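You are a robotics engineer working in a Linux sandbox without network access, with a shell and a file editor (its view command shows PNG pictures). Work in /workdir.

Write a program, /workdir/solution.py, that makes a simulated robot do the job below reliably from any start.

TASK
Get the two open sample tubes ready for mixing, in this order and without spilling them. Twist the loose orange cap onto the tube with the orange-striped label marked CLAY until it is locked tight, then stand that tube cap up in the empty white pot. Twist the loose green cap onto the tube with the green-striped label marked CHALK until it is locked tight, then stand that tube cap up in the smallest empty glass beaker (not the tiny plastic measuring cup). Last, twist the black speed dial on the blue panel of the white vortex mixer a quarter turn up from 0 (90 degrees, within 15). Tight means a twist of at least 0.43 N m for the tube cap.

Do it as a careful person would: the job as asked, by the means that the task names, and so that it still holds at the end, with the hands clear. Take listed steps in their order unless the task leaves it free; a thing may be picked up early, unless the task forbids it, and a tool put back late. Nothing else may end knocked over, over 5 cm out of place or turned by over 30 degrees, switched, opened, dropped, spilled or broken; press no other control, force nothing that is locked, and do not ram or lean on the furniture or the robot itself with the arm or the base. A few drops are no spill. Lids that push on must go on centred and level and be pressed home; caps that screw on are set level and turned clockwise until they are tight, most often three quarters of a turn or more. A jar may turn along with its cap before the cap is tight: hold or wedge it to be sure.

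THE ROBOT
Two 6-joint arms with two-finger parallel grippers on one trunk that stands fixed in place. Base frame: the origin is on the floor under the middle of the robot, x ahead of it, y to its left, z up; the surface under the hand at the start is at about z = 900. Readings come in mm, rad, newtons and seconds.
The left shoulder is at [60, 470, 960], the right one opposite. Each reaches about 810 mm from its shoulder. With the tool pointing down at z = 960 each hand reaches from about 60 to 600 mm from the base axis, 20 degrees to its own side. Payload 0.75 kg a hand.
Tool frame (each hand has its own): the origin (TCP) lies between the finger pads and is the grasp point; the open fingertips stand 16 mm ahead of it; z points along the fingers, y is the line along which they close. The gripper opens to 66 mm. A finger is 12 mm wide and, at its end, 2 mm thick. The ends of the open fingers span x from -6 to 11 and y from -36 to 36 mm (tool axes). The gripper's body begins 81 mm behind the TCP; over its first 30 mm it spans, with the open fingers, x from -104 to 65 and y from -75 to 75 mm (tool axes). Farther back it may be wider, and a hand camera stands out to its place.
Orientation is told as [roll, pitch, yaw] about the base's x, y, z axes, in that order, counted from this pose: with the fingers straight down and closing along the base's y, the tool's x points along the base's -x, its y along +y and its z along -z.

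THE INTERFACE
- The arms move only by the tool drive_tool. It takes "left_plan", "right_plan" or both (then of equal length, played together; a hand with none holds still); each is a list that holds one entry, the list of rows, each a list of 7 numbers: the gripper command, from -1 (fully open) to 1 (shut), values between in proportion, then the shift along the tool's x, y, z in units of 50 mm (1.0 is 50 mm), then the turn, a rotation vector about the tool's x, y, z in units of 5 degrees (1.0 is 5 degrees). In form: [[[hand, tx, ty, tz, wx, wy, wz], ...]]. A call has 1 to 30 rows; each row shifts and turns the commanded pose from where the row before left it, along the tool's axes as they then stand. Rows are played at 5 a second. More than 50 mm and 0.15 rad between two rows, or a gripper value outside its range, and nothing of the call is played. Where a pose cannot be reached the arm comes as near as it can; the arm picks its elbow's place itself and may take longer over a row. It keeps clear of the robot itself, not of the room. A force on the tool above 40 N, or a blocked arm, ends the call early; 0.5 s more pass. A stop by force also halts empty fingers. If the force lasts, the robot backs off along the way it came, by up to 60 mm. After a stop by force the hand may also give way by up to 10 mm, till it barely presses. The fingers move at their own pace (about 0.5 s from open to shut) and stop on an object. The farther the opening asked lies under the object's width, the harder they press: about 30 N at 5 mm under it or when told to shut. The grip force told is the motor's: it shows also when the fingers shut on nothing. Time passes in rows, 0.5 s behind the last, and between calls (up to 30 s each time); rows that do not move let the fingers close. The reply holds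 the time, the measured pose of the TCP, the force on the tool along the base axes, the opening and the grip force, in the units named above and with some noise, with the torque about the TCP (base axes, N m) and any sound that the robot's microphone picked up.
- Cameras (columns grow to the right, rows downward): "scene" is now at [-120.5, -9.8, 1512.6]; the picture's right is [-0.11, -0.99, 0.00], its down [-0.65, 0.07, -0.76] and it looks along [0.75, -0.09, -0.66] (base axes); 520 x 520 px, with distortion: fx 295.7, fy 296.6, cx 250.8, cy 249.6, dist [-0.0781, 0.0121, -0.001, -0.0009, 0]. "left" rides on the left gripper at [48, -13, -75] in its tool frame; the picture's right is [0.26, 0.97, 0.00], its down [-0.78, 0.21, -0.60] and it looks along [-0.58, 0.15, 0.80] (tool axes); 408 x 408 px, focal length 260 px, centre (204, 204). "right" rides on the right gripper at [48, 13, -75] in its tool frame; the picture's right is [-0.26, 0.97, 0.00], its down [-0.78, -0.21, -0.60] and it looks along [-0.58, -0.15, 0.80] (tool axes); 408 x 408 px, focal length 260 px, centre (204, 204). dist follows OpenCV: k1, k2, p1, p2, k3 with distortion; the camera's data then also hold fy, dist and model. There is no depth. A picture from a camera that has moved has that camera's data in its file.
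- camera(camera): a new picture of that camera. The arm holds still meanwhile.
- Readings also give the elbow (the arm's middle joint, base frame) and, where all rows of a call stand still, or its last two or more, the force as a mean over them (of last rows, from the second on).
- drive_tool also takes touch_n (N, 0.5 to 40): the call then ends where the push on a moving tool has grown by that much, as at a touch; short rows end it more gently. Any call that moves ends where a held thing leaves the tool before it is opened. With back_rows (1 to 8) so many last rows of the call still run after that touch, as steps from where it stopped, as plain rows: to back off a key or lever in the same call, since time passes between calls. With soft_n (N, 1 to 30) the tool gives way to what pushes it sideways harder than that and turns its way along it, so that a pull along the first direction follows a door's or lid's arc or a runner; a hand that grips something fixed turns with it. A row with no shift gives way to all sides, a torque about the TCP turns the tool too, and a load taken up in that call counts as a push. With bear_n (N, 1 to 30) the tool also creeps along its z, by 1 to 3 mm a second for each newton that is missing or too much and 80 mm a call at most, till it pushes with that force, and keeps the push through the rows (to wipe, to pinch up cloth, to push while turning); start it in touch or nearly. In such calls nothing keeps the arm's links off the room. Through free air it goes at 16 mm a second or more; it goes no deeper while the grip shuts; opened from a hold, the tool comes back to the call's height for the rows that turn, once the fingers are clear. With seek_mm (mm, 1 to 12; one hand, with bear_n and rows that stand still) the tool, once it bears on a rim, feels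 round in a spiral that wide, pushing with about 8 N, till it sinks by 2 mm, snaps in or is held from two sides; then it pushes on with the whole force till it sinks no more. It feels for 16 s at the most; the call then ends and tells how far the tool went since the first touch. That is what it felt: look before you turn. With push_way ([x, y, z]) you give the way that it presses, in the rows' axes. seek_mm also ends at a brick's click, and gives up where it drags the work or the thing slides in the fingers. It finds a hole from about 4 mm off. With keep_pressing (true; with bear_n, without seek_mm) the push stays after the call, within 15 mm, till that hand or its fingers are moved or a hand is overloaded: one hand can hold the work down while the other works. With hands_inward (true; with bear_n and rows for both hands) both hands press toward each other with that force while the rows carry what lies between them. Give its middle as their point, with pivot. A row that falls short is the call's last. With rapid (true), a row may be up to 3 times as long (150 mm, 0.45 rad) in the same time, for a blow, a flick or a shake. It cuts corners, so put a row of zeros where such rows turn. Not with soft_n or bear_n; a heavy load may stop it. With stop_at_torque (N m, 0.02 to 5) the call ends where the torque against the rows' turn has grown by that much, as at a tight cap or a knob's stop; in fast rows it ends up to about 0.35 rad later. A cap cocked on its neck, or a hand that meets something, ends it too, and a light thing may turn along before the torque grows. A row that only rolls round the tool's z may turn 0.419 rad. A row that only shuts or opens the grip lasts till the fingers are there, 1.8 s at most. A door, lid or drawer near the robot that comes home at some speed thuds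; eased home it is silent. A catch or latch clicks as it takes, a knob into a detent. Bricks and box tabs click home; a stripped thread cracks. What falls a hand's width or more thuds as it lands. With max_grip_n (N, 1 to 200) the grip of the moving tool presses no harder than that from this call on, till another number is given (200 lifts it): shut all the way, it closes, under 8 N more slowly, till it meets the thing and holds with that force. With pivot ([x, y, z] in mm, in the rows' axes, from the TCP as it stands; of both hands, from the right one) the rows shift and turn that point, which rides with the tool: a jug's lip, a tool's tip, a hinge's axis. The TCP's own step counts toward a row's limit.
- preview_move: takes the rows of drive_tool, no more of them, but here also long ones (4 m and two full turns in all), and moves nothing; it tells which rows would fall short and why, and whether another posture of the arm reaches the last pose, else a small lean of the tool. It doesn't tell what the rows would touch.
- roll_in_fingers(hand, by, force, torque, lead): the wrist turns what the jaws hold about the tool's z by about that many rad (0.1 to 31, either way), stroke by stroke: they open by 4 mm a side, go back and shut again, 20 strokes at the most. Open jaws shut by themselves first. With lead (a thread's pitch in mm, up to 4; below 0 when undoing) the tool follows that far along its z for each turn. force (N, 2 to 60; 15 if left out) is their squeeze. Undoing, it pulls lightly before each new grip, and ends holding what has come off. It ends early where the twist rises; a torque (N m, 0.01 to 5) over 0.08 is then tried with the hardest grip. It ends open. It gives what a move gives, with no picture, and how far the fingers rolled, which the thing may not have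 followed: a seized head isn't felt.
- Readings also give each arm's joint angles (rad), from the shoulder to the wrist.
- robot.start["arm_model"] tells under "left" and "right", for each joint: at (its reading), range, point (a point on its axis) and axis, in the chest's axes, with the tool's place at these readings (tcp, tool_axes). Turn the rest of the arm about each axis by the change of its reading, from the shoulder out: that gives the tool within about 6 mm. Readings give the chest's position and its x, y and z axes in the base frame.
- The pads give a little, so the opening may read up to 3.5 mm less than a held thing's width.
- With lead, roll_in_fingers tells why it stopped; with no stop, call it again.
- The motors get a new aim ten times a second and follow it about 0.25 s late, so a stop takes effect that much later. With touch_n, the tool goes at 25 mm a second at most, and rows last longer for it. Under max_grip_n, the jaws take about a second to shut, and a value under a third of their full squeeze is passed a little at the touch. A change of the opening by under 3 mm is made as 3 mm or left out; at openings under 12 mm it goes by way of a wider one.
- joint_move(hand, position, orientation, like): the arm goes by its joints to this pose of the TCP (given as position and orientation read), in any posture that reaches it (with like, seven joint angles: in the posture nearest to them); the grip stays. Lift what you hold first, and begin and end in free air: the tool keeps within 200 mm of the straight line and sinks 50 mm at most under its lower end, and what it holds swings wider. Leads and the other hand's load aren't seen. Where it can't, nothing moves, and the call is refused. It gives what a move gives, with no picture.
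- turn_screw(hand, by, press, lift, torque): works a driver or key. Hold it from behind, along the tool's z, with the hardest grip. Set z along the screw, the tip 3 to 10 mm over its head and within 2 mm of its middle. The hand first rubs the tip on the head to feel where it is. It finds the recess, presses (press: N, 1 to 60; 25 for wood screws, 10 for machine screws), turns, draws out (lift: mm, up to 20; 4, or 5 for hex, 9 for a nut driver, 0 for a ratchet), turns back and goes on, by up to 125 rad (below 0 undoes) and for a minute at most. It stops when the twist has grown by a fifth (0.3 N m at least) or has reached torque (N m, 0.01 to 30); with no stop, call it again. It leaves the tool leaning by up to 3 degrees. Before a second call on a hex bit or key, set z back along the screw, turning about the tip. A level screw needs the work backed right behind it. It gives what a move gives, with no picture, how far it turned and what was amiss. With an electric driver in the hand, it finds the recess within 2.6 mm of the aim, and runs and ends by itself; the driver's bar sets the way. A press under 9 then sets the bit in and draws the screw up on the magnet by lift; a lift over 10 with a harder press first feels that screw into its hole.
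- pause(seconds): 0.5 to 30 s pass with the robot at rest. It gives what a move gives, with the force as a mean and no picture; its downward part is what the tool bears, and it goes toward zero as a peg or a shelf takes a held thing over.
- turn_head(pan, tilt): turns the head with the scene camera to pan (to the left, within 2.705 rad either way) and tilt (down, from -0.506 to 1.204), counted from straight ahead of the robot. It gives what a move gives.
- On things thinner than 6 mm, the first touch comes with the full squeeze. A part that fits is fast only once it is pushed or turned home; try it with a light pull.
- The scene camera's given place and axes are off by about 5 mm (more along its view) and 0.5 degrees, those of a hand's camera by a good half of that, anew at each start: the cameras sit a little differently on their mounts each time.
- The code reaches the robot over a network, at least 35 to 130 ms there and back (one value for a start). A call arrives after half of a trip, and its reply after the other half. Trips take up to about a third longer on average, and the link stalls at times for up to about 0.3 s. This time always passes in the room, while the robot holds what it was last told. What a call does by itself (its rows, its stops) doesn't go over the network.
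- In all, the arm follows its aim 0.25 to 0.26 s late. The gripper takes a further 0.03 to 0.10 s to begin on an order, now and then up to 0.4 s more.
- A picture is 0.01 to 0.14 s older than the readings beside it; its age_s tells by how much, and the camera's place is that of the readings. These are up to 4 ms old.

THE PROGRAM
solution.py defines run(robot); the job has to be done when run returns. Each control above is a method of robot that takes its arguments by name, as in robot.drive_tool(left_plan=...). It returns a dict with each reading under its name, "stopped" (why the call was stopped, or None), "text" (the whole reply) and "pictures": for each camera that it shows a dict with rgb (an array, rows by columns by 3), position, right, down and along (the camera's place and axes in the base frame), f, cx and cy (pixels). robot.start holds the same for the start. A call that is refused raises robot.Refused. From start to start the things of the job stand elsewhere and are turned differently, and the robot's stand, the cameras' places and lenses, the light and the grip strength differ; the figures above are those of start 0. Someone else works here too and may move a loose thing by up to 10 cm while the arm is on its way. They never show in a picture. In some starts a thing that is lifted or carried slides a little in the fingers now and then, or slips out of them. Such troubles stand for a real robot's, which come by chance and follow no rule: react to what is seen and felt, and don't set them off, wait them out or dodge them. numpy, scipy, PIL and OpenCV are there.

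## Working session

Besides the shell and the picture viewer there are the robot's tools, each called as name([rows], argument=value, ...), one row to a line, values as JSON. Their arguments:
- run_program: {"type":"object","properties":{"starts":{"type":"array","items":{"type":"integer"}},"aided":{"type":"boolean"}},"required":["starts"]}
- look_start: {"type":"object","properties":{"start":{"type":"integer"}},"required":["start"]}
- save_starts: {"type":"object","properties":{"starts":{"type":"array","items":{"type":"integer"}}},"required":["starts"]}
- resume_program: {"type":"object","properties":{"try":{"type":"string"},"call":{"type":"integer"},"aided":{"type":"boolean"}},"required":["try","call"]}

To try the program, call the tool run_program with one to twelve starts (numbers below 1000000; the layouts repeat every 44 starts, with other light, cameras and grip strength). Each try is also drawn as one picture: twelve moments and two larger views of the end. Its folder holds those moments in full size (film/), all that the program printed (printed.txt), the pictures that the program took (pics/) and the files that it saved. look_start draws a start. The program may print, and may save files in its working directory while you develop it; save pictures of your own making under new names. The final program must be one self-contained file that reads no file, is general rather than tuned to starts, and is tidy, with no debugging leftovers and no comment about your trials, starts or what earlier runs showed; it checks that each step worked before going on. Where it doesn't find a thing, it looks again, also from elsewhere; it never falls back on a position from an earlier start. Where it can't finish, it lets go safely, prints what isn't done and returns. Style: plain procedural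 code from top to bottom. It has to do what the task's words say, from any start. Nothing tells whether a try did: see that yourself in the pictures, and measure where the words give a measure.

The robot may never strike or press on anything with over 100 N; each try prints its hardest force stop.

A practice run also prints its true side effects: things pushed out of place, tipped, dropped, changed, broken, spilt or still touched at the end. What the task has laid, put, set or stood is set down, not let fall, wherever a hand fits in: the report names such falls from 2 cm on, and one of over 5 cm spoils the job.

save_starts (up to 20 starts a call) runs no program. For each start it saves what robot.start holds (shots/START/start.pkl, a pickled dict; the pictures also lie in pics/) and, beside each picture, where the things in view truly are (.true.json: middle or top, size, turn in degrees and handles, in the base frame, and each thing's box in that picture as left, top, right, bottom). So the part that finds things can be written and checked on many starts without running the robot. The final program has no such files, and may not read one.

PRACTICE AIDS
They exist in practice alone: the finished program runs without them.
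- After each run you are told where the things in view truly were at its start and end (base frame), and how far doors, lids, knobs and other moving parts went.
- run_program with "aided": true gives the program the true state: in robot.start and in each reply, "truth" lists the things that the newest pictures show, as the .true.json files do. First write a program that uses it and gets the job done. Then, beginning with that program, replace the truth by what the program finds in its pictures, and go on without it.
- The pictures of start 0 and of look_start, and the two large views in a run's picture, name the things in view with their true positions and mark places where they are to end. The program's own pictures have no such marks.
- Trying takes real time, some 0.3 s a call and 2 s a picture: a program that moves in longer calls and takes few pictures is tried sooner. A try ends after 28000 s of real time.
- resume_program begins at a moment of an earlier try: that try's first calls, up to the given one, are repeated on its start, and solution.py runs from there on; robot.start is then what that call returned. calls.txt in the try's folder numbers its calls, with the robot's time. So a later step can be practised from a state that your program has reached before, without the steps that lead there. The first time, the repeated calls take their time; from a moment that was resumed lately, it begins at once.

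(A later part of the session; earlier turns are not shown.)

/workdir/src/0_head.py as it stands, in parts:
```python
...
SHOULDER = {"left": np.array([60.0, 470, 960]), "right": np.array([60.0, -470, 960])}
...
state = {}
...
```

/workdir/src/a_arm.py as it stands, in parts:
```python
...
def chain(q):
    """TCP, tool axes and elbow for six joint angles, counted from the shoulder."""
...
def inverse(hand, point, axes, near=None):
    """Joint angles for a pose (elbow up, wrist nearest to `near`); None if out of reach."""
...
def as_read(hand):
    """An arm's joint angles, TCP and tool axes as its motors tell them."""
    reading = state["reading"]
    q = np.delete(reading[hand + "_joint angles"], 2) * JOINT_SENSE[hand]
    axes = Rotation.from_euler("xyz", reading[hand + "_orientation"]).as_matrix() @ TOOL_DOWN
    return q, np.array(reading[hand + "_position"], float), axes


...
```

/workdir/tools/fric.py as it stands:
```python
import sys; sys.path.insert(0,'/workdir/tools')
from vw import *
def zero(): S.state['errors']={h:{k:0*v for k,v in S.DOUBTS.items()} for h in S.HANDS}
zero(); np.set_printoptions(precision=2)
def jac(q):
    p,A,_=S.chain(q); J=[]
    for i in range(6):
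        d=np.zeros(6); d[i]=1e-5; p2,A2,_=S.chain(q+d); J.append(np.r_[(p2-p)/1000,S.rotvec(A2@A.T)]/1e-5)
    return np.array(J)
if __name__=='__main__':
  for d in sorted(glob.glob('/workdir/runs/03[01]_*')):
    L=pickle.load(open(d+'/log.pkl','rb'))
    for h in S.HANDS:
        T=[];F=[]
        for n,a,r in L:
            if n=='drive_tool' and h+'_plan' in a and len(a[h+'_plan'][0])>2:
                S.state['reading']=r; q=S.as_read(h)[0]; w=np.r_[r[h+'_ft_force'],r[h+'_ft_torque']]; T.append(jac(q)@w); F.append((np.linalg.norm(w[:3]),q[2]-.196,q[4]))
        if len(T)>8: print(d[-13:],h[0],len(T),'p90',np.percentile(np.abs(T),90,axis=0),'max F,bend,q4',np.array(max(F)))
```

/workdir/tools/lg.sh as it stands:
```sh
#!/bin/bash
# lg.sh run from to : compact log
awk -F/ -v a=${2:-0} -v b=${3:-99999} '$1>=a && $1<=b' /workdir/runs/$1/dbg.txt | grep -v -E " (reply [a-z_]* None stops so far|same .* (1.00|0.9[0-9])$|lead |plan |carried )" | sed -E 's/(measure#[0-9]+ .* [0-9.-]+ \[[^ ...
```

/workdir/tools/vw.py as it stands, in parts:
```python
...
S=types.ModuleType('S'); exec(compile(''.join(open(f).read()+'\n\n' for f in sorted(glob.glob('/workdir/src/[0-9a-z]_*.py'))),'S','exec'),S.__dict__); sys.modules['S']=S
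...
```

run_program(starts=[1013,1019,1025,1031], aided=true)

```text
start 1013: the program ran to its end; ended at 338 s after 179 calls; force stops 1, the hardest at 40 N; side effects: tube clay is still touched; tube clay/cap is still touched; picture: runs/034_start1013/film.png
truly, at the start (base frame, mm): sample tube middle [402.0, -116.0, 955.0], turned -111.0 degrees; rod pot middle [569.0, -108.0, 945.0], turned 144.0 degrees; sample tube middle [430.0, 287.0, 955.0], turned 125.0 degrees; small beaker middle [622.0, 103.0, 936.0], turned -149.0 degrees; vortex speed dial middle [593.0, 208.0, 953.0], turned to 0.0 degrees (shut 0.0, open 180.0); tube cap middle [341.0, -440.0, 993.0], turned -110.0 degrees; sample tube middle [341.0, -440.0, 948.0], turned -110.0 degrees; glass beaker middle [408.0, -387.0, 945.0], turned -115.0 degrees; rubber stopper middle [403.0, -403.0, 922.0], turned -90.0 degrees; steel nut middle [369.0, -540.0, 902.0], turned -75.0 degrees; tube cap middle [350.0, 120.0, 906.0], turned -90.0 degrees; volume key middle [514.0, -481.0, 945.0], slid to -0.0 (shut 0.0, open 2.0); rate key middle [514.0, -457.0, 945.0], slid to -0.0 (shut 0.0, open 2.0); stop key middle [514.0, -505.0, 945.0], slid to -0.0 (shut 0.0, open 2.0); syringe tip cap middle [390.0, -622.0, 908.0], turned -90.0 degrees; run key middle [514.0, -529.0, 945.0], slid to -0.0 (shut 0.0, open 2.0)
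truly, at the end (base frame, mm): sample tube middle [407.0, -114.0, 955.0], turned -112.0 degrees; rod pot middle [569.0, -108.0, 945.0], turned 144.0 degrees; sample tube middle [430.0, 287.0, 955.0], turned 125.0 degrees; small beaker middle [622.0, 103.0, 936.0], turned -149.0 degrees; vortex speed dial middle [593.0, 208.0, 953.0], turned to 0.0 degrees (shut 0.0, open 180.0); tube cap middle [407.0, -110.0, 1010.0], turned 110.0 degrees; measuring cup middle [542.0, -245.0, 919.0], turned -90.0 degrees; glass beaker middle [408.0, -387.0, 945.0], turned -115.0 degrees; computer mouse middle [690.0, -228.0, 919.0], turned -10.0 degrees; tube cap middle [341.0, -440.0, 993.0], turned -110.0 degrees; sample tube middle [341.0, -440.0, 948.0], turned -110.0 degrees; rate key middle [514.0, -457.0, 945.0], slid to -0.0 (shut 0.0, open 2.0); dial middle [760.0, -20.0, 948.0], turned to 0.0 degrees (shut 0.0, open 355.0); kitchen timer middle [760.0, -20.0, 917.0], turned -90.0 degrees; syringe pump middle [611.0, -490.0, 956.0], turned -90.0 degrees; vortex mixer middle [658.0, 230.0, 941.0], turned -90.0 degrees
truly, parts that move: vortex speed dial turns from 0 (shut) to 180 (open) degrees: 0 at the start, 0 to 0 on the way, 0 at the end; volume key slides from 0 (shut) to 2 (open) mm: -0 at the start, -0 to -0 on the way, -0 at the end; rate key slides from 0 (shut) to 2 (open) mm: -0 at the start, -0 to -0 on the way, -0 at the end; stop key slides from 0 (shut) to 2 (open) mm: -0 at the start, -0 to -0 on the way, -0 at the end; run key slides from 0 (shut) to 2 (open) mm: -0 at the start, -0 to -0 on the way, -0 at the end; stir dial turns from 0 (shut) to 180 (open) degrees: 0 at the start, 0 to 0 on the way, 0 at the end; vortex cup slides from 0 (shut) to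 4 (open) mm: -0 at the start, -0 to -0 on the way, -0 at the end; heat dial turns from 0 (shut) to 180 (open) degrees: 0 at the start, 0 to 0 on the way, 0 at the end
Traceback (most recent call last):
  File "solution.py", line 1584, in run
    try: _run(c)
         ~~~~^^^
  File "solution.py", line 1639, in _run
    tighten(cap, capper, holder)
    ~~~~~~~^^^^^^^^^^^^^^^^^^^^^
  File "solution.py", line 1358, in tighten
    raise Trouble(f"the {cap} doesn't get tight")
<run_path>.Trouble: the orange cap doesn't get tight

start 1019: the program ran to its end; ended at 358 s after 188 calls; force stops 0; side effects: tube clay is still touched; tube clay/cap is still touched; picture: runs/034_start1019/film.png
truly, at the start (base frame, mm): sample tube middle [453.0, -147.0, 955.0], turned 44.0 degrees; rod pot middle [560.0, 2.0, 945.0], turned 19.0 degrees; sample tube middle [454.0, 275.0, 955.0], turned -149.0 degrees; small beaker middle [650.0, 48.0, 936.0], turned -137.0 degrees; vortex speed dial middle [593.0, 258.0, 953.0], turned to 0.0 degrees (shut 0.0, open 180.0); tube cap middle [341.0, -390.0, 993.0], turned -110.0 degrees; sample tube middle [341.0, -390.0, 948.0], turned -110.0 degrees; steel nut middle [369.0, -490.0, 902.0], turned -75.0 degrees; glass beaker middle [408.0, -337.0, 945.0], turned -115.0 degrees; tube cap middle [350.0, 170.0, 906.0], turned -90.0 degrees; syringe tip cap middle [390.0, -572.0, 908.0], turned -90.0 degrees; run key middle [514.0, -479.0, 945.0], slid to -0.0 (shut 0.0, open 2.0); stop key middle [514.0, -455.0, 945.0], slid to -0.0 (shut 0.0, open 2.0); volume key middle [514.0, -431.0, 945.0], slid to -0.0 (shut 0.0, open 2.0); rate key middle [514.0, -407.0, 945.0], slid to -0.0 (shut 0.0, open 2.0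); tube cap middle [350.0, 10.0, 906.0], turned -90.0 degrees
truly, at the end (base frame, mm): sample tube middle [453.0, -133.0, 956.0], turned 13.0 degrees; rod pot middle [560.0, 2.0, 945.0], turned 19.0 degrees; sample tube middle [454.0, 275.0, 955.0], turned -149.0 degrees; small beaker middle [650.0, 48.0, 936.0], turned -137.0 degrees; vortex speed dial middle [593.0, 258.0, 953.0], turned to 0.0 degrees (shut 0.0, open 180.0); tube cap middle [453.0, -134.0, 1014.0], turned 172.0 degrees; measuring cup middle [542.0, -195.0, 919.0], turned -90.0 degrees; glass beaker middle [408.0, -337.0, 945.0], turned -115.0 degrees; computer mouse middle [690.0, -178.0, 919.0], turned -10.0 degrees; rate key middle [514.0, -407.0, 945.0], slid to -0.0 (shut 0.0, open 2.0); sample tube middle [341.0, -390.0, 948.0], turned -110.0 degrees; tube cap middle [341.0, -390.0, 993.0], turned -110.0 degrees; volume key middle [514.0, -431.0, 945.0], slid to -0.0 (shut 0.0, open 2.0); stop key middle [514.0, -455.0, 945.0], slid to -0.0 (shut 0.0, open 2.0); run key middle [514.0, -479.0, 945.0], slid to -0.0 (shut 0.0, open 2.0); syringe pump middle [611.0, -440.0, 956.0], turned -90.0 degrees
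truly, parts that move: vortex speed dial turns from 0 (shut) to 180 (open) degrees: 0 at the start, 0 to 0 on the way, 0 at the end; run key slides from 0 (shut) to 2 (open) mm: -0 at the start, -0 to -0 on the way, -0 at the end; stop key slides from 0 (shut) to 2 (open) mm: -0 at the start, -0 to -0 on the way, -0 at the end; volume key slides from 0 (shut) to 2 (open) mm: -0 at the start, -0 to -0 on the way, -0 at the end; rate key slides from 0 (shut) to 2 (open) mm: -0 at the start, -0 to -0 on the way, -0 at the end; stir dial turns from 0 (shut) to 180 (open) degrees: 0 at the start, 0 to 0 on the way, 0 at the end; vortex cup slides from 0 (shut) to 4 (open) mm: -0 at the start, -0 to -0 on the way, -0 at the end; heat dial turns from 0 (shut) to 180 (open) degrees: 0 at the start, 0 to 0 on the way, 0 at the end
Traceback (most recent call last):
  File "solution.py", line 1584, in run
    try: _run(c)
         ~~~~^^^
  File "solution.py", line 1639, in _run
    tighten(cap, capper, holder)
    ~~~~~~~^^^^^^^^^^^^^^^^^^^^^
  File "solution.py", line 1358, in tighten
    raise Trouble(f"the {cap} doesn't get tight")
<run_path>.Trouble: the orange cap doesn't get tight

start 1025: the program ran to its end; ended at 372 s after 191 calls; force stops 0; side effects: tube clay is still touched; picture: runs/034_start1025/film.png
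truly, at the start (base frame, mm): sample tube middle [430.0, -158.0, 955.0], turned 168.0 degrees; rod pot middle [654.0, -76.0, 945.0], turned -165.0 degrees; sample tube middle [420.0, 232.0, 955.0], turned -149.0 degrees; small beaker middle [533.0, 130.0, 936.0], turned 162.0 degrees; vortex speed dial middle [593.0, 208.0, 953.0], turned to 0.0 degrees (shut 0.0, open 180.0); tube cap middle [341.0, -440.0, 993.0], turned -110.0 degrees; sample tube middle [341.0, -440.0, 948.0], turned -110.0 degrees; glass beaker middle [408.0, -387.0, 945.0], turned -115.0 degrees; rubber stopper middle [403.0, -403.0, 922.0], turned -90.0 degrees; steel nut middle [369.0, -540.0, 902.0], turned -75.0 degrees; tube cap middle [350.0, 120.0, 906.0], turned -90.0 degrees; volume key middle [514.0, -481.0, 945.0], slid to -0.0 (shut 0.0, open 2.0); rate key middle [514.0, -457.0, 945.0], slid to -0.0 (shut 0.0, open 2.0); stop key middle [514.0, -505.0, 945.0], slid to -0.0 (shut 0.0, open 2.0); run key middle [514.0, -529.0, 945.0], slid to -0.0 (shut 0.0, open 2.0); syringe tip cap middle [390.0, -622.0, 908.0], turned -90.0 degrees
truly, at the end (base frame, mm): sample tube middle [434.0, -156.0, 956.0], turned 165.0 degrees; rod pot middle [654.0, -76.0, 945.0], turned -165.0 degrees; sample tube middle [420.0, 232.0, 955.0], turned -149.0 degrees; small beaker middle [533.0, 130.0, 936.0], turned 162.0 degrees; vortex speed dial middle [593.0, 208.0, 953.0], turned to 0.0 degrees (shut 0.0, open 180.0); measuring cup middle [542.0, -245.0, 919.0], turned -90.0 degrees; tube cap middle [525.0, -302.0, 906.0], turned -112.0 degrees; glass beaker middle [408.0, -387.0, 945.0], turned -115.0 degrees; computer mouse middle [690.0, -228.0, 919.0], turned -10.0 degrees; sample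 tube middle [341.0, -440.0, 948.0], turned -110.0 degrees; tube cap middle [341.0, -440.0, 993.0], turned -110.0 degrees; tube cap middle [350.0, 120.0, 906.0], turned -90.0 degrees; rate key middle [514.0, -457.0, 945.0], slid to -0.0 (shut 0.0, open 2.0); volume key middle [514.0, -481.0, 945.0], slid to -0.0 (shut 0.0, open 2.0); stop key middle [514.0, -505.0, 945.0], slid to -0.0 (shut 0.0, open 2.0); dial middle [760.0, -20.0, 948.0], turned to 0.0 degrees (shut 0.0, open 355.0)
truly, parts that move: vortex speed dial turns from 0 (shut) to 180 (open) degrees: 0 at the start, 0 to 0 on the way, 0 at the end; volume key slides from 0 (shut) to 2 (open) mm: -0 at the start, -0 to -0 on the way, -0 at the end; rate key slides from 0 (shut) to 2 (open) mm: -0 at the start, -0 to -0 on the way, -0 at the end; stop key slides from 0 (shut) to 2 (open) mm: -0 at the start, -0 to -0 on the way, -0 at the end; run key slides from 0 (shut) to 2 (open) mm: -0 at the start, -0 to -0 on the way, -0 at the end; stir dial turns from 0 (shut) to 180 (open) degrees: 0 at the start, 0 to 0 on the way, 0 at the end; vortex cup slides from 0 (shut) to 4 (open) mm: -0 at the start, -0 to -0 on the way, -0 at the end; heat dial turns from 0 (shut) to 180 (open) degrees: 0 at the start, 0 to 0 on the way, 0 at the end
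Traceback (most recent call last):
  File "solution.py", line 1584, in run
    try: _run(c)
         ~~~~^^^
  File "solution.py", line 1639, in _run
    tighten(cap, capper, holder)
    ~~~~~~~^^^^^^^^^^^^^^^^^^^^^
  File "solution.py", line 1353, in tighten
    wind_back(capper, cap)
    ~~~~~~~~~^^^^^^^^^^^^^
  File "solution.py", line 1330, in wind_back
    grip(hand, name)
    ~~~~^^^^^^^^^^^^
  File "solution.py", line 1164, in grip
    raise Trouble(f"the {hand} hand didn't get hold of the {name}")
<run_path>.Trouble: the right hand didn't get hold of the orange cap

start 1031: the program ran to its end; ended at 356 s after 174 calls; force stops 1, the hardest at 40 N; side effects: tube clay/cap tipped; tube clay is still touched; picture: runs/034_start1031/film.png
truly, at the start (base frame, mm): sample tube middle [414.0, -123.0, 955.0], turned 42.0 degrees; rod pot middle [526.0, -146.0, 945.0], turned 101.0 degrees; sample tube middle [468.0, 217.0, 955.0], turned 67.0 degrees; small beaker middle [645.0, -52.0, 936.0], turned 76.0 degrees; vortex speed dial middle [593.0, 158.0, 953.0], turned to 0.0 degrees (shut 0.0, open 180.0); tube cap middle [350.0, -90.0, 906.0], turned -90.0 degrees; tube cap middle [350.0, 70.0, 906.0], turned -90.0 degrees; measuring cup middle [542.0, -295.0, 919.0], turned -90.0 degrees; tube cap middle [341.0, -490.0, 993.0], turned -110.0 degrees; glass beaker middle [408.0, -437.0, 945.0], turned -115.0 degrees; stir dial middle [559.0, 370.0, 951.0], turned to 0.0 degrees (shut 0.0, open 180.0); sample tube middle [341.0, -490.0, 948.0], turned -110.0 degrees
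truly, at the end (base frame, mm): sample tube middle [442.0, -105.0, 956.0], turned 47.0 degrees; rod pot middle [526.0, -146.0, 945.0], turned 101.0 degrees; sample tube middle [468.0, 217.0, 955.0], turned 67.0 degrees; small beaker middle [645.0, -52.0, 936.0], turned 76.0 degrees; vortex speed dial middle [593.0, 158.0, 953.0], turned to 0.0 degrees (shut 0.0, open 180.0); tube cap middle [439.0, -241.0, 906.0], turned -90.0 degrees; measuring cup middle [542.0, -295.0, 919.0], turned -90.0 degrees; tube cap middle [350.0, 70.0, 906.0], turned -90.0 degrees; computer mouse middle [690.0, -278.0, 919.0], turned -10.0 degrees; glass beaker middle [408.0, -437.0, 945.0], turned -115.0 degrees; dial middle [760.0, -70.0, 948.0], turned to 0.0 degrees (shut 0.0, open 355.0); kitchen timer middle [760.0, -70.0, 917.0], turned -90.0 degrees; tube cap middle [341.0, -490.0, 993.0], turned -110.0 degrees; sample tube middle [341.0, -490.0, 948.0], turned -110.0 degrees; vortex mixer middle [658.0, 180.0, 941.0], turned -90.0 degrees; vortex cup middle [673.0, 180.0, 994.0], slid to -0.0 (shut 0.0, open 4.0)
truly, parts that move: vortex speed dial turns from 0 (shut) to 180 (open) degrees: 0 at the start, 0 to 0 on the way, 0 at the end; stir dial turns from 0 (shut) to 180 (open) degrees: 0 at the start, 0 to 0 on the way, 0 at the end; heat dial turns from 0 (shut) to 180 (open) degrees: 0 at the start, 0 to 0 on the way, 0 at the end; rate key slides from 0 (shut) to 2 (open) mm: -0 at the start, -0 to -0 on the way, -0 at the end; vortex cup slides from 0 (shut) to 4 (open) mm: -0 at the start, -0 to -0 on the way, -0 at the end; volume key slides from 0 (shut) to 2 (open) mm: -0 at the start, -0 to -0 on the way, -0 at the end; stop key slides from 0 (shut) to 2 (open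) mm: -0 at the start, -0 to -0 on the way, -0 at the end; dial turns from 0 (shut) to 355 (open) degrees: 0 at the start, 0 to 0 on the way, 0 at the end
Traceback (most recent call last):
  File "solution.py", line 1584, in run
    try: _run(c)
         ~~~~^^^
  File "solution.py", line 1641, in _run
    move(capper, pose(capper)[0] + 40 * UP, within=8)
    ~~~~^^^^^^^^^^^^^^^^^^^^^^^^^^^^^^^^^^^^^^^^^^^^^
  File "solution.py", line 281, in move
    raise Trouble(f"the {hand} hand was stopped: {stopped}")
<run_path>.Trouble: the right hand was stopped: stopped in row 3 (right hand): the force on the tool passed its limit at 40 N (the readings are from after the stop); the commanded pose is now the measured one
```

```bash
cd /workdir; for s in 1013 1019; do echo == $s; W=260 tools/lg.sh 034_start$s 44 | grep -E " (ahead|offset|SEEK|TEXT|after|rimoff|run|deep|grip|swing)" | sed 's/^[0-9]*\/[0-9]* //; s/TEXT //' ; W=260 tools/lg.sh 034_start$s 44 | grep " tight" | sed -n '1p;4p;10p;$p'; done
```

```text
== 1013
grip orange cap right 34.40
ahead 17.24
grip CLAY tube 24.50
rimoff [-0.188,-0.742,0.248]
offset [0.1,2.3,11.6] [-0.2,-0.5,17.3]
offset [-2.,1.3,5.1] [0.1,-0.7,17.2]
SEEK (0 0) went [0.,-4.9,-7.] t 18.40 34.40 24.20 [13.2,18.,15.9]
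the right tool went since the first touch: [-3.7, -2.4, -0.5]
after [4.4,-3.6,-6.3] [-2.2,-1.9,16.6]
rimoff [1.4,-2.7,0.3]
offset [0.,-2.2,5.2] [0.3,-0.6,17.2]
SEEK (2 0) went [-1.5,1.7,-7.3] t 5.60 34.40 24.20 [1.4,1.1,2.2]
the right tool went since the first touch: [-0.9, 0.7, -6.6] | stopped in row 3 (right hand): it sank and bears again, or is held from two sides; the commanded pose is now the measured one
after [1.2,1.9,-7.4] [-0.4,-0.7,17.3]
rimoff [-0.8,-2.,0.3]
offset [2.9,0.8,5.9] [-0.,-0.1,17.2]
SEEK (0 2) went [-0.5,5.,-4.7] t 17.60 34.40 24.20 [14.1,4.2,24.4]
the right tool went since the first touch: [1.3, 1.0, -3.8]
after [-0.5,9.3,-4.6] [1.1,-0.6,17.1]
rimoff [0.1,-2.,0.2]
offset [-1.,4.3,4.8] [1.1,4.2,17.2]
SEEK (-2 0) went [1.6,-0.6,-8.8] t 18.20 33.80 24.20 [14.1,11.6,22.3]
the right tool went since the first touch: [0.7, -0.4, -4.1]
after [1.2,3.8,-8.6] [-0.2,-0.5,17.2]
rimoff [0.,-1.,0.3]
offset [-0.9,1.8,4.9] [1.2,0.2,17.2]
SEEK (0 -2.50) went [0.3,0.8,-8.7] t 6.40 33.80 24.20 [3.5,2.,4.]
the right tool went since the first touch: [1.3, 0.7, -5.9] | stopped in row 3 (right hand): it sank and bears again, or is held from two sides; the commanded pose is now the measured one
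after [1.6,-0.2,-8.8] [-0.3,-0.3,17.2]
rimoff [-1.,-3.,0.4]
offset [1.1,0.4,7.2] [1.,0.6,17.2]
SEEK (2.50 2.50) went [-0.6,3.8,-8.] t 18.00 33.80 24.20 [2.7,3.4,5.5]
the right tool went since the first touch: [1.9, 1.0, -5.4] | stopped in row 3 (right hand): it sank and bears again, or is held from two sides; the commanded pose is now the measured one
after [1.6,6.1,-6.6] [0.8,1.9,15.8]
rimoff [0.5,-1.2,0.3]
offset [-1.7,6.1,4.8] [2.7,0.2,17.2]
SEEK (0 0) went [-1.4,0.3,-9.7] t 5.00 33.80 24.20 [1.6,1.7,3.1]
the right tool went since the first touch: [-1.3, 0.3, -11.3] | stopped in row 3 (right hand): it sank and bears again, or is held from two sides; the commanded pose is now the measured one
after [0.,-0.9,-8.6] [0.8,0.3,16.2]
run torque stop 11
deep 21.70
156/306 tight -0.90 0.10 33.80 21.70 [402.5,-125.6,1017.7]
159/310 tight -0.46 0.18 33.80 21.70 [402.5,-125.5,1017.3]
165/318 tight 0.45 0.07 33.80 21.70 [399.7,-121.8,1017.4]
179/338 tight 2.52 0.07 33.80 21.70 [406.9,-114.5,1015.9]
== 1019
grip orange cap right 34.20
ahead 16.33
grip CLAY tube 23.90
rimoff [-4.9,-1.4,0.7]
offset [2.1,-0.1,11.7] [2.4,2.,16.3]
offset [0.,0.9,2.6] [2.2,1.7,16.3]
SEEK (0 0) went [1.4,1.4,-7.4] t 15.80 34.20 23.90 [-0.3,-0.2,0.8]
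the right tool went since the first touch: [2.0, -0.6, -10.3] | stopped in row 3 (right hand): it sank and bears again, or is held from two sides; the commanded pose is now the measured one
after [2.4,2.8,-6.9] [0.9,0.7,15.7]
rimoff [-6.,0.5,0.7]
offset [2.4,0.6,5.6] [2.7,2.2,16.3]
SEEK (2 0) went [0.2,-0.6,-7.7] t 8.90 34.20 23.90 [-2.1,-0.8,-1.]
the right tool went since the first touch: [-1.6, -2.3, -6.3] | stopped in row 3 (right hand): it sank and bears again, or is held from two sides; the commanded pose is now the measured one
after [3.6,0.5,-7.1] [1.1,0.7,15.7]
rimoff [-5.9,-0.3,0.7]
offset [1.9,0.6,7.2] [2.5,2.1,16.3]
SEEK (0 2) went [0.5,-6.2,-7.9] t 18.20 33.80 23.90 [5.5,13.,11.8]
the right tool went since the first touch: [-3.7, -2.7, -0.8]
after [3.,-4.6,-7.7] [1.6,1.,16.1]
rimoff [-4.9,-1.4,0.5]
offset [-0.1,-3.7,6.4] [2.7,1.8,16.3]
SEEK (-2 0) went [0.5,0.7,-1.1] t 17.60 33.80 23.90 [17.3,16.,21.5]
the right tool went since the first touch: [-1.3, -1.3, -0.2]
after [-1.5,-0.1,0.] [2.3,1.4,15.3]
rimoff [-4.6,-0.5,0.6]
offset [-1.9,-1.7,5.4] [3.2,2.2,16.3]
SEEK (0 -2.50) went [-1.5,4.,-2.7] t 17.40 33.80 23.90 [-15.9,-16.9,6.6]
the right tool went since the first touch: [1.9, 3.0, -1.1]
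after [2.3,6.4,-1.7] [-0.2,-3.,15.3]
rimoff [-5.5,2.3,0.5]
offset [-1.2,-2.,5.3] [3.9,1.9,16.3]
SEEK (2.50 2.50) went [-1.8,1.,-6.4] t 11.80 33.80 23.90 [17.6,13.5,13.5]
the right tool went since the first touch: [0.5, 2.3, -5.2] | stopped in row 3 (right hand): it sank and bears again, or is held from two sides; the commanded pose is now the measured one
after [3.3,3.7,-3.9] [1.5,1.8,13.8]
rimoff [-5.3,3.4,0.6]
offset [8.5,1.7,6.5] [-3.6,3.,16.3]
SEEK (0 0) went [0.,2.2,-0.8] t 17.40 33.80 23.90 [19.9,11.4,22.3]
the right tool went since the first touch: [0.7, -0.8, -1.2]
after [-4.9,2.1,1.7] [2.3,3.1,13.8]
run torque stop 6
deep 21.40
165/327 tight -1.69 0.07 33.80 21.40 [460.1,-127.,1023.2]
168/331 tight -1.25 0.14 33.80 21.20 [464.2,-130.4,1023.5]
174/339 tight -0.38 0.27 33.80 21.20 [468.3,-138.7,1023.2]
188/358 tight 1.39 0.54 33.60 21.40 [462.1,-128.8,1020.4]
```

```bash
cd /workdir; for s in 1025 1031; do echo == $s; W=260 tools/lg.sh 034_start$s 44 | grep -E " (ahead|offset|SEEK|after|rimoff|run|deep|grip|swing)" | sed 's/^[0-9]*\/[0-9]* //; s/TEXT //' | head -16; done; grep -E "measure.* (rim|cap from below) " runs/034_start1013/dbg.txt | cut -c1-90 | head -8; python3 - <<'E'
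import pickle,numpy as np
np.set_printoptions(precision=1,suppress=True,linewidth=200)
for s in (1013,1019):
  M=pickle.load(open(f'/workdir/runs/034_start{s}/moves.pkl','rb'))
  k=0
  for c,h,p0,t,p1,w0,w1,q0,n,r in M:
    if h=='right' and abs(t[0][2]-1033)<9 and k<16: k+=1; print(s,c,'want',t[0]-p0[0],'err',p1[0]-t[0],n,w0,w1)
E
```

```text
== 1025
grip orange cap right 34.50
ahead 18.04
grip CLAY tube 24.40
rimoff [-1.6,-0.4,0.5]
offset [0.5,-0.3,13.7] [0.7,0.5,18.]
offset [0.1,-0.4,2.9] [0.6,0.6,18.]
SEEK (0 0) went [1.2,5.7,-7.] t 13.20 34.50 24.30 [6.9,5.7,6.7]
after [3.8,6.,-5.6] [-2.4,-0.2,16.7]
rimoff [-4.5,3.6,0.7]
offset [3.1,1.3,6.7] [0.9,1.2,18.]
SEEK (2 0) went [-0.2,4.5,-1.7] t 18.00 34.50 24.30 [-10.2,-18.4,7.3]
after [2.,5.4,-1.3] [0.5,-0.3,17.5]
rimoff [-1.8,6.,0.6]
offset [-0.4,1.7,2.8] [1.1,1.2,18.]
SEEK (0 2) went [1.6,-4.9,-7.] t 14.60 34.50 24.00 [-0.6,0.5,2.1]
after [1.7,-2.1,-7.3] [-0.2,0.6,18.4]
== 1031
grip orange cap right 34.60
ahead 16.68
grip CLAY tube 23.80
rimoff [-0.6,-2.9,0.6]
offset [1.9,-0.4,10.1] [-0.7,2.8,16.7]
offset [-0.1,0.9,4.4] [-0.7,2.4,16.7]
SEEK (0 0) went [1.9,2.6,-5.9] t 11.90 34.30 23.80 [2.4,3.5,5.1]
after [3.6,3.4,-6.2] [-2.2,1.6,16.9]
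rimoff [-0.902,0.457,0.478]
offset [4.2,-3.,4.9] [-0.9,4.,16.6]
SEEK (2 0) went [0.3,-3.2,-7.] t 17.40 34.30 23.80 [-11.4,-0.6,-0.4]
after [2.,-1.,-7.6] [-1.2,2.1,17.4]
rimoff [-0.9,-1.,0.5]
offset [1.,0.1,5.7] [0.6,2.1,16.6]
SEEK (0 2) went [1.,6.9,-1.9] t 17.70 34.30 23.80 [-5.5,-19.9,9.]
after [0.1,8.8,-2.] [0.9,3.,16.9]
68/140 measure#43 rim  0.43 [401.9,-120.2,900.] [-0.017,-0.004,1.] [400.7,-120.5,900.]
69/140 measure#44 cap from below  0.68 [402.1,-119.6,1021.5] [-0.007,-0.002,1.] [401.5,-11
75/146 measure#45 cap from below  0.66 [400.2,-118.3,1015.1] [-0.005,-0.012,1.] [399.6,-11
82/169 measure#46 cap from below  0.30 [399.1,-126.3,1003.7] [-0.001,-0.002,1.] [396.3,-12
86/173 measure#47 rim  0.55 [399.6,-123.3,900.1] [-0.004,0.002,1.] [400.7,-120.5,900.]
87/173 measure#48 cap from below  0.45 [397.2,-124.2,1015.3] [-0.003,-0.004,1.] [396.8,-12
91/181 measure#49 cap from below  0.34 [401.3,-123.2,1002.7] [-0.016,-0.009,1.] [400.5,-12
95/186 measure#50 rim  0.52 [398.7,-121.,900.] [-0.001,0.003,1.] [400.7,-120.5,900.]
1013 48 want [  19.4   27.2 -115. ] err [-0.2 -0.1 -0.7] 5 [ 1.  1. -1.  1. -1. -1.] [-1.  1. -1.  1.  1.  1.]
1013 67 want [ -0.6   0.1 -32.4] err [ 0.8  0.8 -0.4] 3 [-1.  1. -1. -1.  1. -1.] [-1. -1.  1.  1. -1. -1.]
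1013 70 want [-2.1 -1.1 -7.6] err [-1.2  0.3 -0.7] 1 [-1. -1.  1.  1. -1. -1.] [ 1. -1.  1.  1. -1. -1.]
1013 71 want [ 1.2 -0.3  0.7] err [-1.6  0.1  0.2] 1 [ 1. -1.  1.  1. -1. -1.] [-1.  1. -1.  1.  1. -1.]
1013 72 want [ 1.6 -0.1 -0.2] err [ 1.  -0.   0.1] 1 [-1.  1. -1.  1.  1. -1.] [-1.  1. -1. -1.  1. -1.]
1013 73 want [-1.   0.  -0.1] err [ 0.3 -0.7  1.3] 1 [-1.  1. -1. -1.  1. -1.] [ 1. -1.  1. -1.  1.  1.]
1013 74 want [-0.3  0.7 -1.3] err [0.2 2.  1. ] 1 [ 1. -1.  1. -1.  1.  1.] [ 1. -1.  1.  1. -1.  1.]
1013 76 want [-0.1 -2.4 -1. ] err [ 1.3 -1.1 -2.4] 1 [ 1. -1.  1.  1. -1.  1.] [-1. -1.  1. -1. -1. -1.]
1013 77 want [-1.3  1.1  2.4] err [-0.8 -0.8 -0.6] 1 [-1. -1.  1. -1. -1. -1.] [ 1. -1. -1.  1.  1. -1.]
1013 78 want [0.8 0.8 0.6] err [-1.4 -0.3  0.6] 1 [ 1. -1. -1.  1.  1. -1.] [ 1.  1. -1. -1.  1. -1.]
1013 79 want [ 1.4  0.3 -0.6] err [ 0.8 -0.1  0.7] 1 [ 1.  1. -1. -1.  1. -1.] [-1.  1. -1. -1. -1. -1.]
1013 80 want [-0.8  0.1 -0.7] err [ 1.1 -1.6 -0.9] 1 [-1.  1. -1. -1. -1. -1.] [-1. -1.  1. -1. -1.  1.]
1013 83 want [ 0.  0. 13.] err [ 0.3 -8.3 -3.2] 4 [0.  1.  1.  0.  0.1 0. ] [-1.  1. -1.  0.  1.  0.]
1013 84 want [-0.3  8.3  3.2] err [ 0.7 -0.5  1.3] 3 [-1.  1. -1.  0.  1.  0.] [ 1.  1. -1.  1. -1.  0.]
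1013 85 want [-0.7  0.5 -1.3] err [ 0.5  0.6 -0.8] 1 [ 1.  1. -1.  1. -1.  0.] [ 1. -1.  1.  1. -1.  1.]
1013 88 want [ 2.9 -0.6 -1.2] err [-1.3  0.1 -0.1] 1 [ 1. -1.  1.  1. -1.  1.] [-1.  1. -1.  1.  1.  1.]
1019 49 want [  14.9   28.9 -114.1] err [-1.7 -0.4 -0.6] 5 [ 1.  1. -1.  1. -1.  1.] [ 1.  1. -1.  1.  1.  1.]
1019 73 want [  0.5  -1.9 -34.2] err [ 0.2  0.5 -0.2] 3 [-1.  1. -1.  1.  1. -1.] [-1. -1.  1.  1. -1. -1.]
1019 76 want [-1.1  1.8 -7.8] err [ 0.2 -0.5  1.4] 1 [-1. -1.  1.  1. -1. -1.] [ 1. -1.  1. -1. -1.  1.]
1019 77 want [-0.2  0.5 -1.4] err [-0.1  1.7  0.1] 1 [ 1. -1.  1. -1. -1.  1.] [ 1.  1. -1.  1. -1.  1.]
1019 78 want [ 0.1 -1.7 -0.1] err [-0.8 -1.  -0.7] 1 [ 1.  1. -1.  1. -1.  1.] [-1.  1. -1.  1.  1.  1.]
1019 79 want [0.8 1.  0.7] err [ 0.6  0.  -0.6] 1 [-1.  1. -1.  1.  1.  1.] [ 1.  1. -1.  1. -1.  1.]
1019 80 want [-0.6 -0.   0.6] err [ 0.4  0.5 -1.3] 1 [ 1.  1. -1.  1. -1.  1.] [ 1. -1.  1.  1. -1.  1.]
1019 82 want [-0.8 -0.5  1.3] err [-0.2 -0.3  1.9] 1 [ 1. -1.  1.  1. -1.  1.] [ 1. -1. -1.  1.  1.  1.]
1019 83 want [ 0.2  0.3 -1.9] err [-0.8  0.4  0.6] 1 [ 1. -1. -1.  1.  1.  1.] [ 1. -1.  1.  1. -1.  1.]
1019 84 want [ 0.8 -0.4 -0.6] err [-0.3 -0.8 -0.2] 1 [ 1. -1.  1.  1. -1.  1.] [-1.  1. -1.  1.  1.  1.]
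1019 85 want [0.3 0.8 0.2] err [-0.1 -0.1 -0.8] 1 [-1.  1. -1.  1.  1.  1.] [ 1.  1. -1.  1.  1.  1.]
1019 86 want [0.1 0.1 0.8] err [ 0.3  0.5 -0.6] 1 [ 1.  1. -1.  1.  1.  1.] [ 1. -1.  1.  1. -1. -1.]
1019 89 want [ 0.   0.  13.4] err [ 0.5 -0.1  7. ] 4 [0.  1.  1.  0.  0.1 0. ] [-1.  1. -1.  1.  1. -1.]
1019 90 want [-0.5  0.1 -7. ] err [-0.   0.6  3.4] 3 [-1.  1. -1.  1.  1. -1.] [-1.  1. -1.  1.  1. -1.]
1019 91 want [ 0.  -0.6 -3.4] err [-1.1 -0.3 -2.1] 2 [-1.  1. -1.  1.  1. -1.] [-1.  1.  1.  1.  1. -1.]
1019 92 want [1.1 0.3 2.1] err [ 1.3  0.1 -0.4] 1 [-1.  1.  1.  1.  1. -1.] [-1. -1. -1. -1. -1. -1.]
```

```bash
cd /workdir; cat > tools/small.py <<'E'
import sys; sys.path.insert(0,'/workdir/tools')
from fric import *
from scipy.spatial.transform import Rotation as Rot
np.set_printoptions(precision=1,suppress=True,linewidth=200,floatmode='fixed',sign=' ')
d,h,a0,a1=sys.argv[1],sys.argv[2],int(sys.argv[3]),int(sys.argv[4])
L=pickle.load(open('/workdir/runs/'+d+'/log.pkl','rb')); last=None; cum=None
for i,(n,a,r) in enumerate(L):
    if 'clock' not in r: continue
    S.state['reading']=r; q,p,A=S.as_read(h); qq=S.inverse(h,p,A,q)
    if qq is None: qq=q
    if a0<=i+1<=a1 and n=='drive_tool' and h+'_plan' in a:
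        if cum is None: cum=last.copy(); c0=0
        p,A,_=S.chain(cum)
        for row in a[h+'_plan'][0]:
            p=p+A@np.array(row[1:4])*50; A=A@Rot.from_rotvec(np.radians(np.array(row[4:])*5)).as_matrix()
        new=S.inverse(h,p+S.SHOULDER[h],A,cum)
        f=lambda x:' '.join('%6.1f'%v for v in x*1000)
        print(i+1,len(a[h+'_plan'][0]),'cmd',f(new-cum),'| got',f(qq-last),'| lag',f(new-qq)); cum=new
    last=qq
print(qq)
E
export OMP_NUM_THREADS=1; python3 tools/small.py 034_start1013 right 67 80;  python3 tools/small.py 034_start1019 right 73 86
```

```text
67 3 cmd   -0.7  -75.1  190.1    9.1 -148.8   -0.2 | got   -0.5  -32.6  166.8    3.8 -133.9   -0.2 | lag   -0.2  -42.5   23.3    5.3  -14.9    0.0
70 1 cmd    6.1  -18.2   55.4    0.1  -41.8   -0.0 | got    2.5  -28.1   73.7    2.9  -56.6   -1.7 | lag    3.4  -32.6    5.0    2.5   -0.1    1.7
71 1 cmd   -6.5   42.6  -27.5    0.0   20.4   -0.1 | got   -0.8    4.4  -10.2    2.7   12.3   -2.1 | lag   -2.4    5.6  -12.4   -0.2    8.0    3.7
72 1 cmd   -0.0    4.5   -6.6   -9.3    0.0   -0.1 | got   -2.0    6.8  -11.0   -4.9    2.9   -2.5 | lag   -0.4    3.2   -8.1   -4.6    5.1    6.1
73 1 cmd    6.4  -36.3   15.5   -0.1    0.4   11.4 | got    1.4    0.1   -3.9   -3.4    8.2    9.2 | lag    4.5  -33.2   11.4   -1.2   -2.7    8.3
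74 1 cmd    0.0   -2.6    8.5    8.9  -16.6   -0.1 | got    0.3   -0.1    1.0    9.2  -10.2    2.2 | lag    4.3  -35.7   18.8   -1.5   -9.1    6.0
76 1 cmd   -6.1   -3.5    9.3  -10.2    0.1  -10.7 | got   -2.7   -2.0   14.8   -9.6   -4.4   -4.1 | lag    0.9  -37.2   13.3   -2.1   -4.6   -0.6
77 1 cmd    6.6   -1.7  -17.3    9.5   11.2   -0.0 | got    0.1   -2.9   -1.4    8.4    6.4   -4.7 | lag    7.4  -36.0   -2.6   -1.0    0.2    4.1
78 1 cmd    1.3   35.5   -3.7   -8.7   -0.2   -0.1 | got    4.1   -1.3   -1.7   -6.2    1.2   -0.6 | lag    4.6    0.7   -4.6   -3.5   -1.1    4.6
79 1 cmd   -7.5    2.4   -2.2   -0.2  -10.2    0.0 | got   -3.2    4.5   -7.7    0.7   -0.3   -2.1 | lag    0.3   -1.4    1.0   -4.4  -11.1    6.7
80 1 cmd    0.2  -36.3   17.3   -0.2    0.2   11.0 | got   -0.4   -2.9   10.1   -5.5   -5.2   12.8 | lag    0.9  -34.7    8.2    0.9   -5.8    4.9
[ 0.8  0.4  1.2  0.0  1.4  2.5]
73 3 cmd   -2.4 -103.1  248.5   -0.0 -179.8    0.4 | got   -3.8  -62.8  229.0    2.0 -166.0   -6.0 | lag    1.3  -40.3   19.5   -2.0  -13.8    6.4
76 1 cmd   10.5   -8.9   41.6   -8.6  -37.0   12.8 | got    5.9  -13.4   44.7   -6.8  -39.4    4.5 | lag    5.9  -35.8   16.4   -3.7  -11.4   14.7
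77 1 cmd   -0.3   38.7  -13.2    8.5   -0.4   -0.3 | got    2.3    0.3    3.6    3.5   -8.6    0.7 | lag    3.4    2.5   -0.4    1.3   -3.1   13.8
78 1 cmd   -7.6    3.0   -4.6   -0.0   17.0    0.0 | got   -3.6    3.8   -3.7    1.1   15.6    3.8 | lag   -0.7    1.7   -1.2    0.2   -1.8   10.0
79 1 cmd    5.9    0.1   -0.2    0.0  -12.3   -0.0 | got    0.2    6.1  -10.8   -1.2    1.9    0.0 | lag    5.0   -4.4    9.4    1.3  -16.0    9.9
80 1 cmd    0.2  -41.7   20.9   -0.2   -6.9    0.1 | got    0.1   -7.5   15.2    2.3  -15.2    0.2 | lag    5.1  -38.6   15.0   -1.2   -7.6    9.8
82 1 cmd    1.2   -0.0  -15.1    0.0   13.8   -0.0 | got    0.5   -1.3   -8.6   -1.1   12.5    0.5 | lag    5.9  -37.3    8.5   -0.1   -6.4    9.3
83 1 cmd   -0.0    0.2   16.8    0.0  -12.4    0.0 | got    2.3   -3.9   11.1   -1.2   -9.9    0.0 | lag    3.6  -33.1   14.1    1.1   -8.8    9.3
84 1 cmd   -6.7   39.3  -16.9    0.1   10.7   -0.1 | got   -2.5    0.6    1.6    0.3    0.9   -0.5 | lag   -0.6    5.6   -4.3    1.0    1.0    9.7
85 1 cmd    6.0    4.0   -7.6    0.1    3.4   -0.0 | got    0.9    7.2  -10.4   -0.4    7.5    3.0 | lag    4.5    2.4   -1.6    1.5   -3.1    6.7
86 1 cmd    0.1  -38.4   14.8   -0.2  -11.0   -8.9 | got    0.0   -2.2    3.2    1.0   -6.7   -6.0 | lag    4.6  -33.9   10.1    0.3   -7.4    3.7
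[ 0.7  0.5  1.0 -0.0  1.5  1.4]
```

```bash
cd /workdir; python3 - <<'E'
import pickle,numpy as np
np.set_printoptions(precision=4,suppress=True,linewidth=200)
L=pickle.load(open('/workdir/runs/034_start1019/log.pkl','rb'))
for i in list(range(50,60)): 
    r=L[i][2]
    if 'clock' in r: print(i+1,L[i][0],list(L[i][1])[:1],r['left_position'],r['left_orientation'],r['left_joint angles'])
print()
for i in list(range(73,86)): 
    r=L[i][2]
    if 'clock' in r: print(i+1,'%.1f'%r['clock'],r['right_position'],r['right_orientation'],r['right_joint angles'])
print(L[74][2].keys())
E
```

```text
51 drive_tool ['right_plan'] [277.5, 401.4, 1203.8] [0.0, -0.188, -0.302] [0.307, -0.436, 0.0, 1.51, -0.002, 1.88, 0.003]
53 drive_tool ['right_plan'] [277.4, 401.4, 1203.9] [0.0, -0.188, -0.302] [0.307, -0.436, 0.0, 1.51, -0.002, 1.88, 0.003]
54 drive_tool ['right_plan'] [277.4, 401.4, 1203.9] [0.0, -0.188, -0.302] [0.307, -0.436, 0.0, 1.51, -0.002, 1.88, 0.003]
55 drive_tool ['right_plan'] [277.4, 401.4, 1203.9] [0.0, -0.188, -0.302] [0.307, -0.436, 0.0, 1.51, -0.002, 1.88, 0.003]
56 drive_tool ['right_plan'] [277.4, 401.4, 1203.9] [0.0, -0.188, -0.302] [0.307, -0.436, 0.0, 1.51, -0.002, 1.88, 0.003]
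57 drive_tool ['right_plan'] [277.3, 401.4, 1203.9] [0.0, -0.188, -0.302] [0.307, -0.436, 0.0, 1.51, -0.002, 1.88, 0.003]
58 drive_tool ['right_plan'] [277.3, 401.4, 1204.0] [0.0, -0.188, -0.302] [0.307, -0.436, 0.0, 1.51, -0.002, 1.88, 0.003]
59 drive_tool ['right_plan'] [277.3, 401.4, 1204.0] [0.0, -0.188, -0.302] [0.307, -0.438, 0.0, 1.51, -0.002, 1.88, 0.003]
60 drive_tool ['right_plan'] [277.2, 401.4, 1204.0] [0.0, -0.188, -0.302] [0.307, -0.438, 0.0, 1.51, -0.002, 1.88, 0.003]

76 146.5 [449.0, -141.6, 1032.4] [-0.016, 0.026, -2.835] [0.7, 0.546, 0.0, 0.869, 0.005, 1.696, -2.751]
77 147.3 [448.7, -139.4, 1031.2] [-0.021, 0.029, -2.833] [0.702, 0.545, 0.0, 0.874, 0.007, 1.686, -2.747]
78 148.1 [448.0, -142.1, 1030.3] [-0.016, 0.014, -2.84] [0.698, 0.55, 0.0, 0.869, 0.009, 1.702, -2.745]
79 148.9 [449.4, -141.1, 1030.4] [-0.016, 0.017, -2.84] [0.698, 0.555, 0.0, 0.86, 0.009, 1.703, -2.745]
80 149.7 [449.2, -140.6, 1029.7] [-0.021, 0.023, -2.84] [0.698, 0.548, 0.0, 0.874, 0.01, 1.689, -2.745]
82 151.4 [448.2, -141.4, 1032.9] [-0.019, 0.021, -2.84] [0.698, 0.546, 0.0, 0.867, 0.01, 1.7, -2.745]
83 152.2 [447.6, -140.7, 1031.6] [-0.019, 0.024, -2.838] [0.702, 0.545, 0.0, 0.874, 0.007, 1.693, -2.744]
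84 153.0 [448.1, -141.9, 1030.8] [-0.018, 0.021, -2.84] [0.698, 0.545, 0.0, 0.878, 0.009, 1.693, -2.744]
85 153.8 [448.3, -141.2, 1030.2] [-0.016, 0.017, -2.842] [0.7, 0.552, 0.0, 0.867, 0.009, 1.7, -2.744]
86 154.6 [448.7, -140.6, 1030.4] [-0.019, 0.022, -2.836] [0.7, 0.55, 0.0, 0.869, 0.009, 1.695, -2.747]
dict_keys(['stopped', 'text', 'taken', 'truth'])
```

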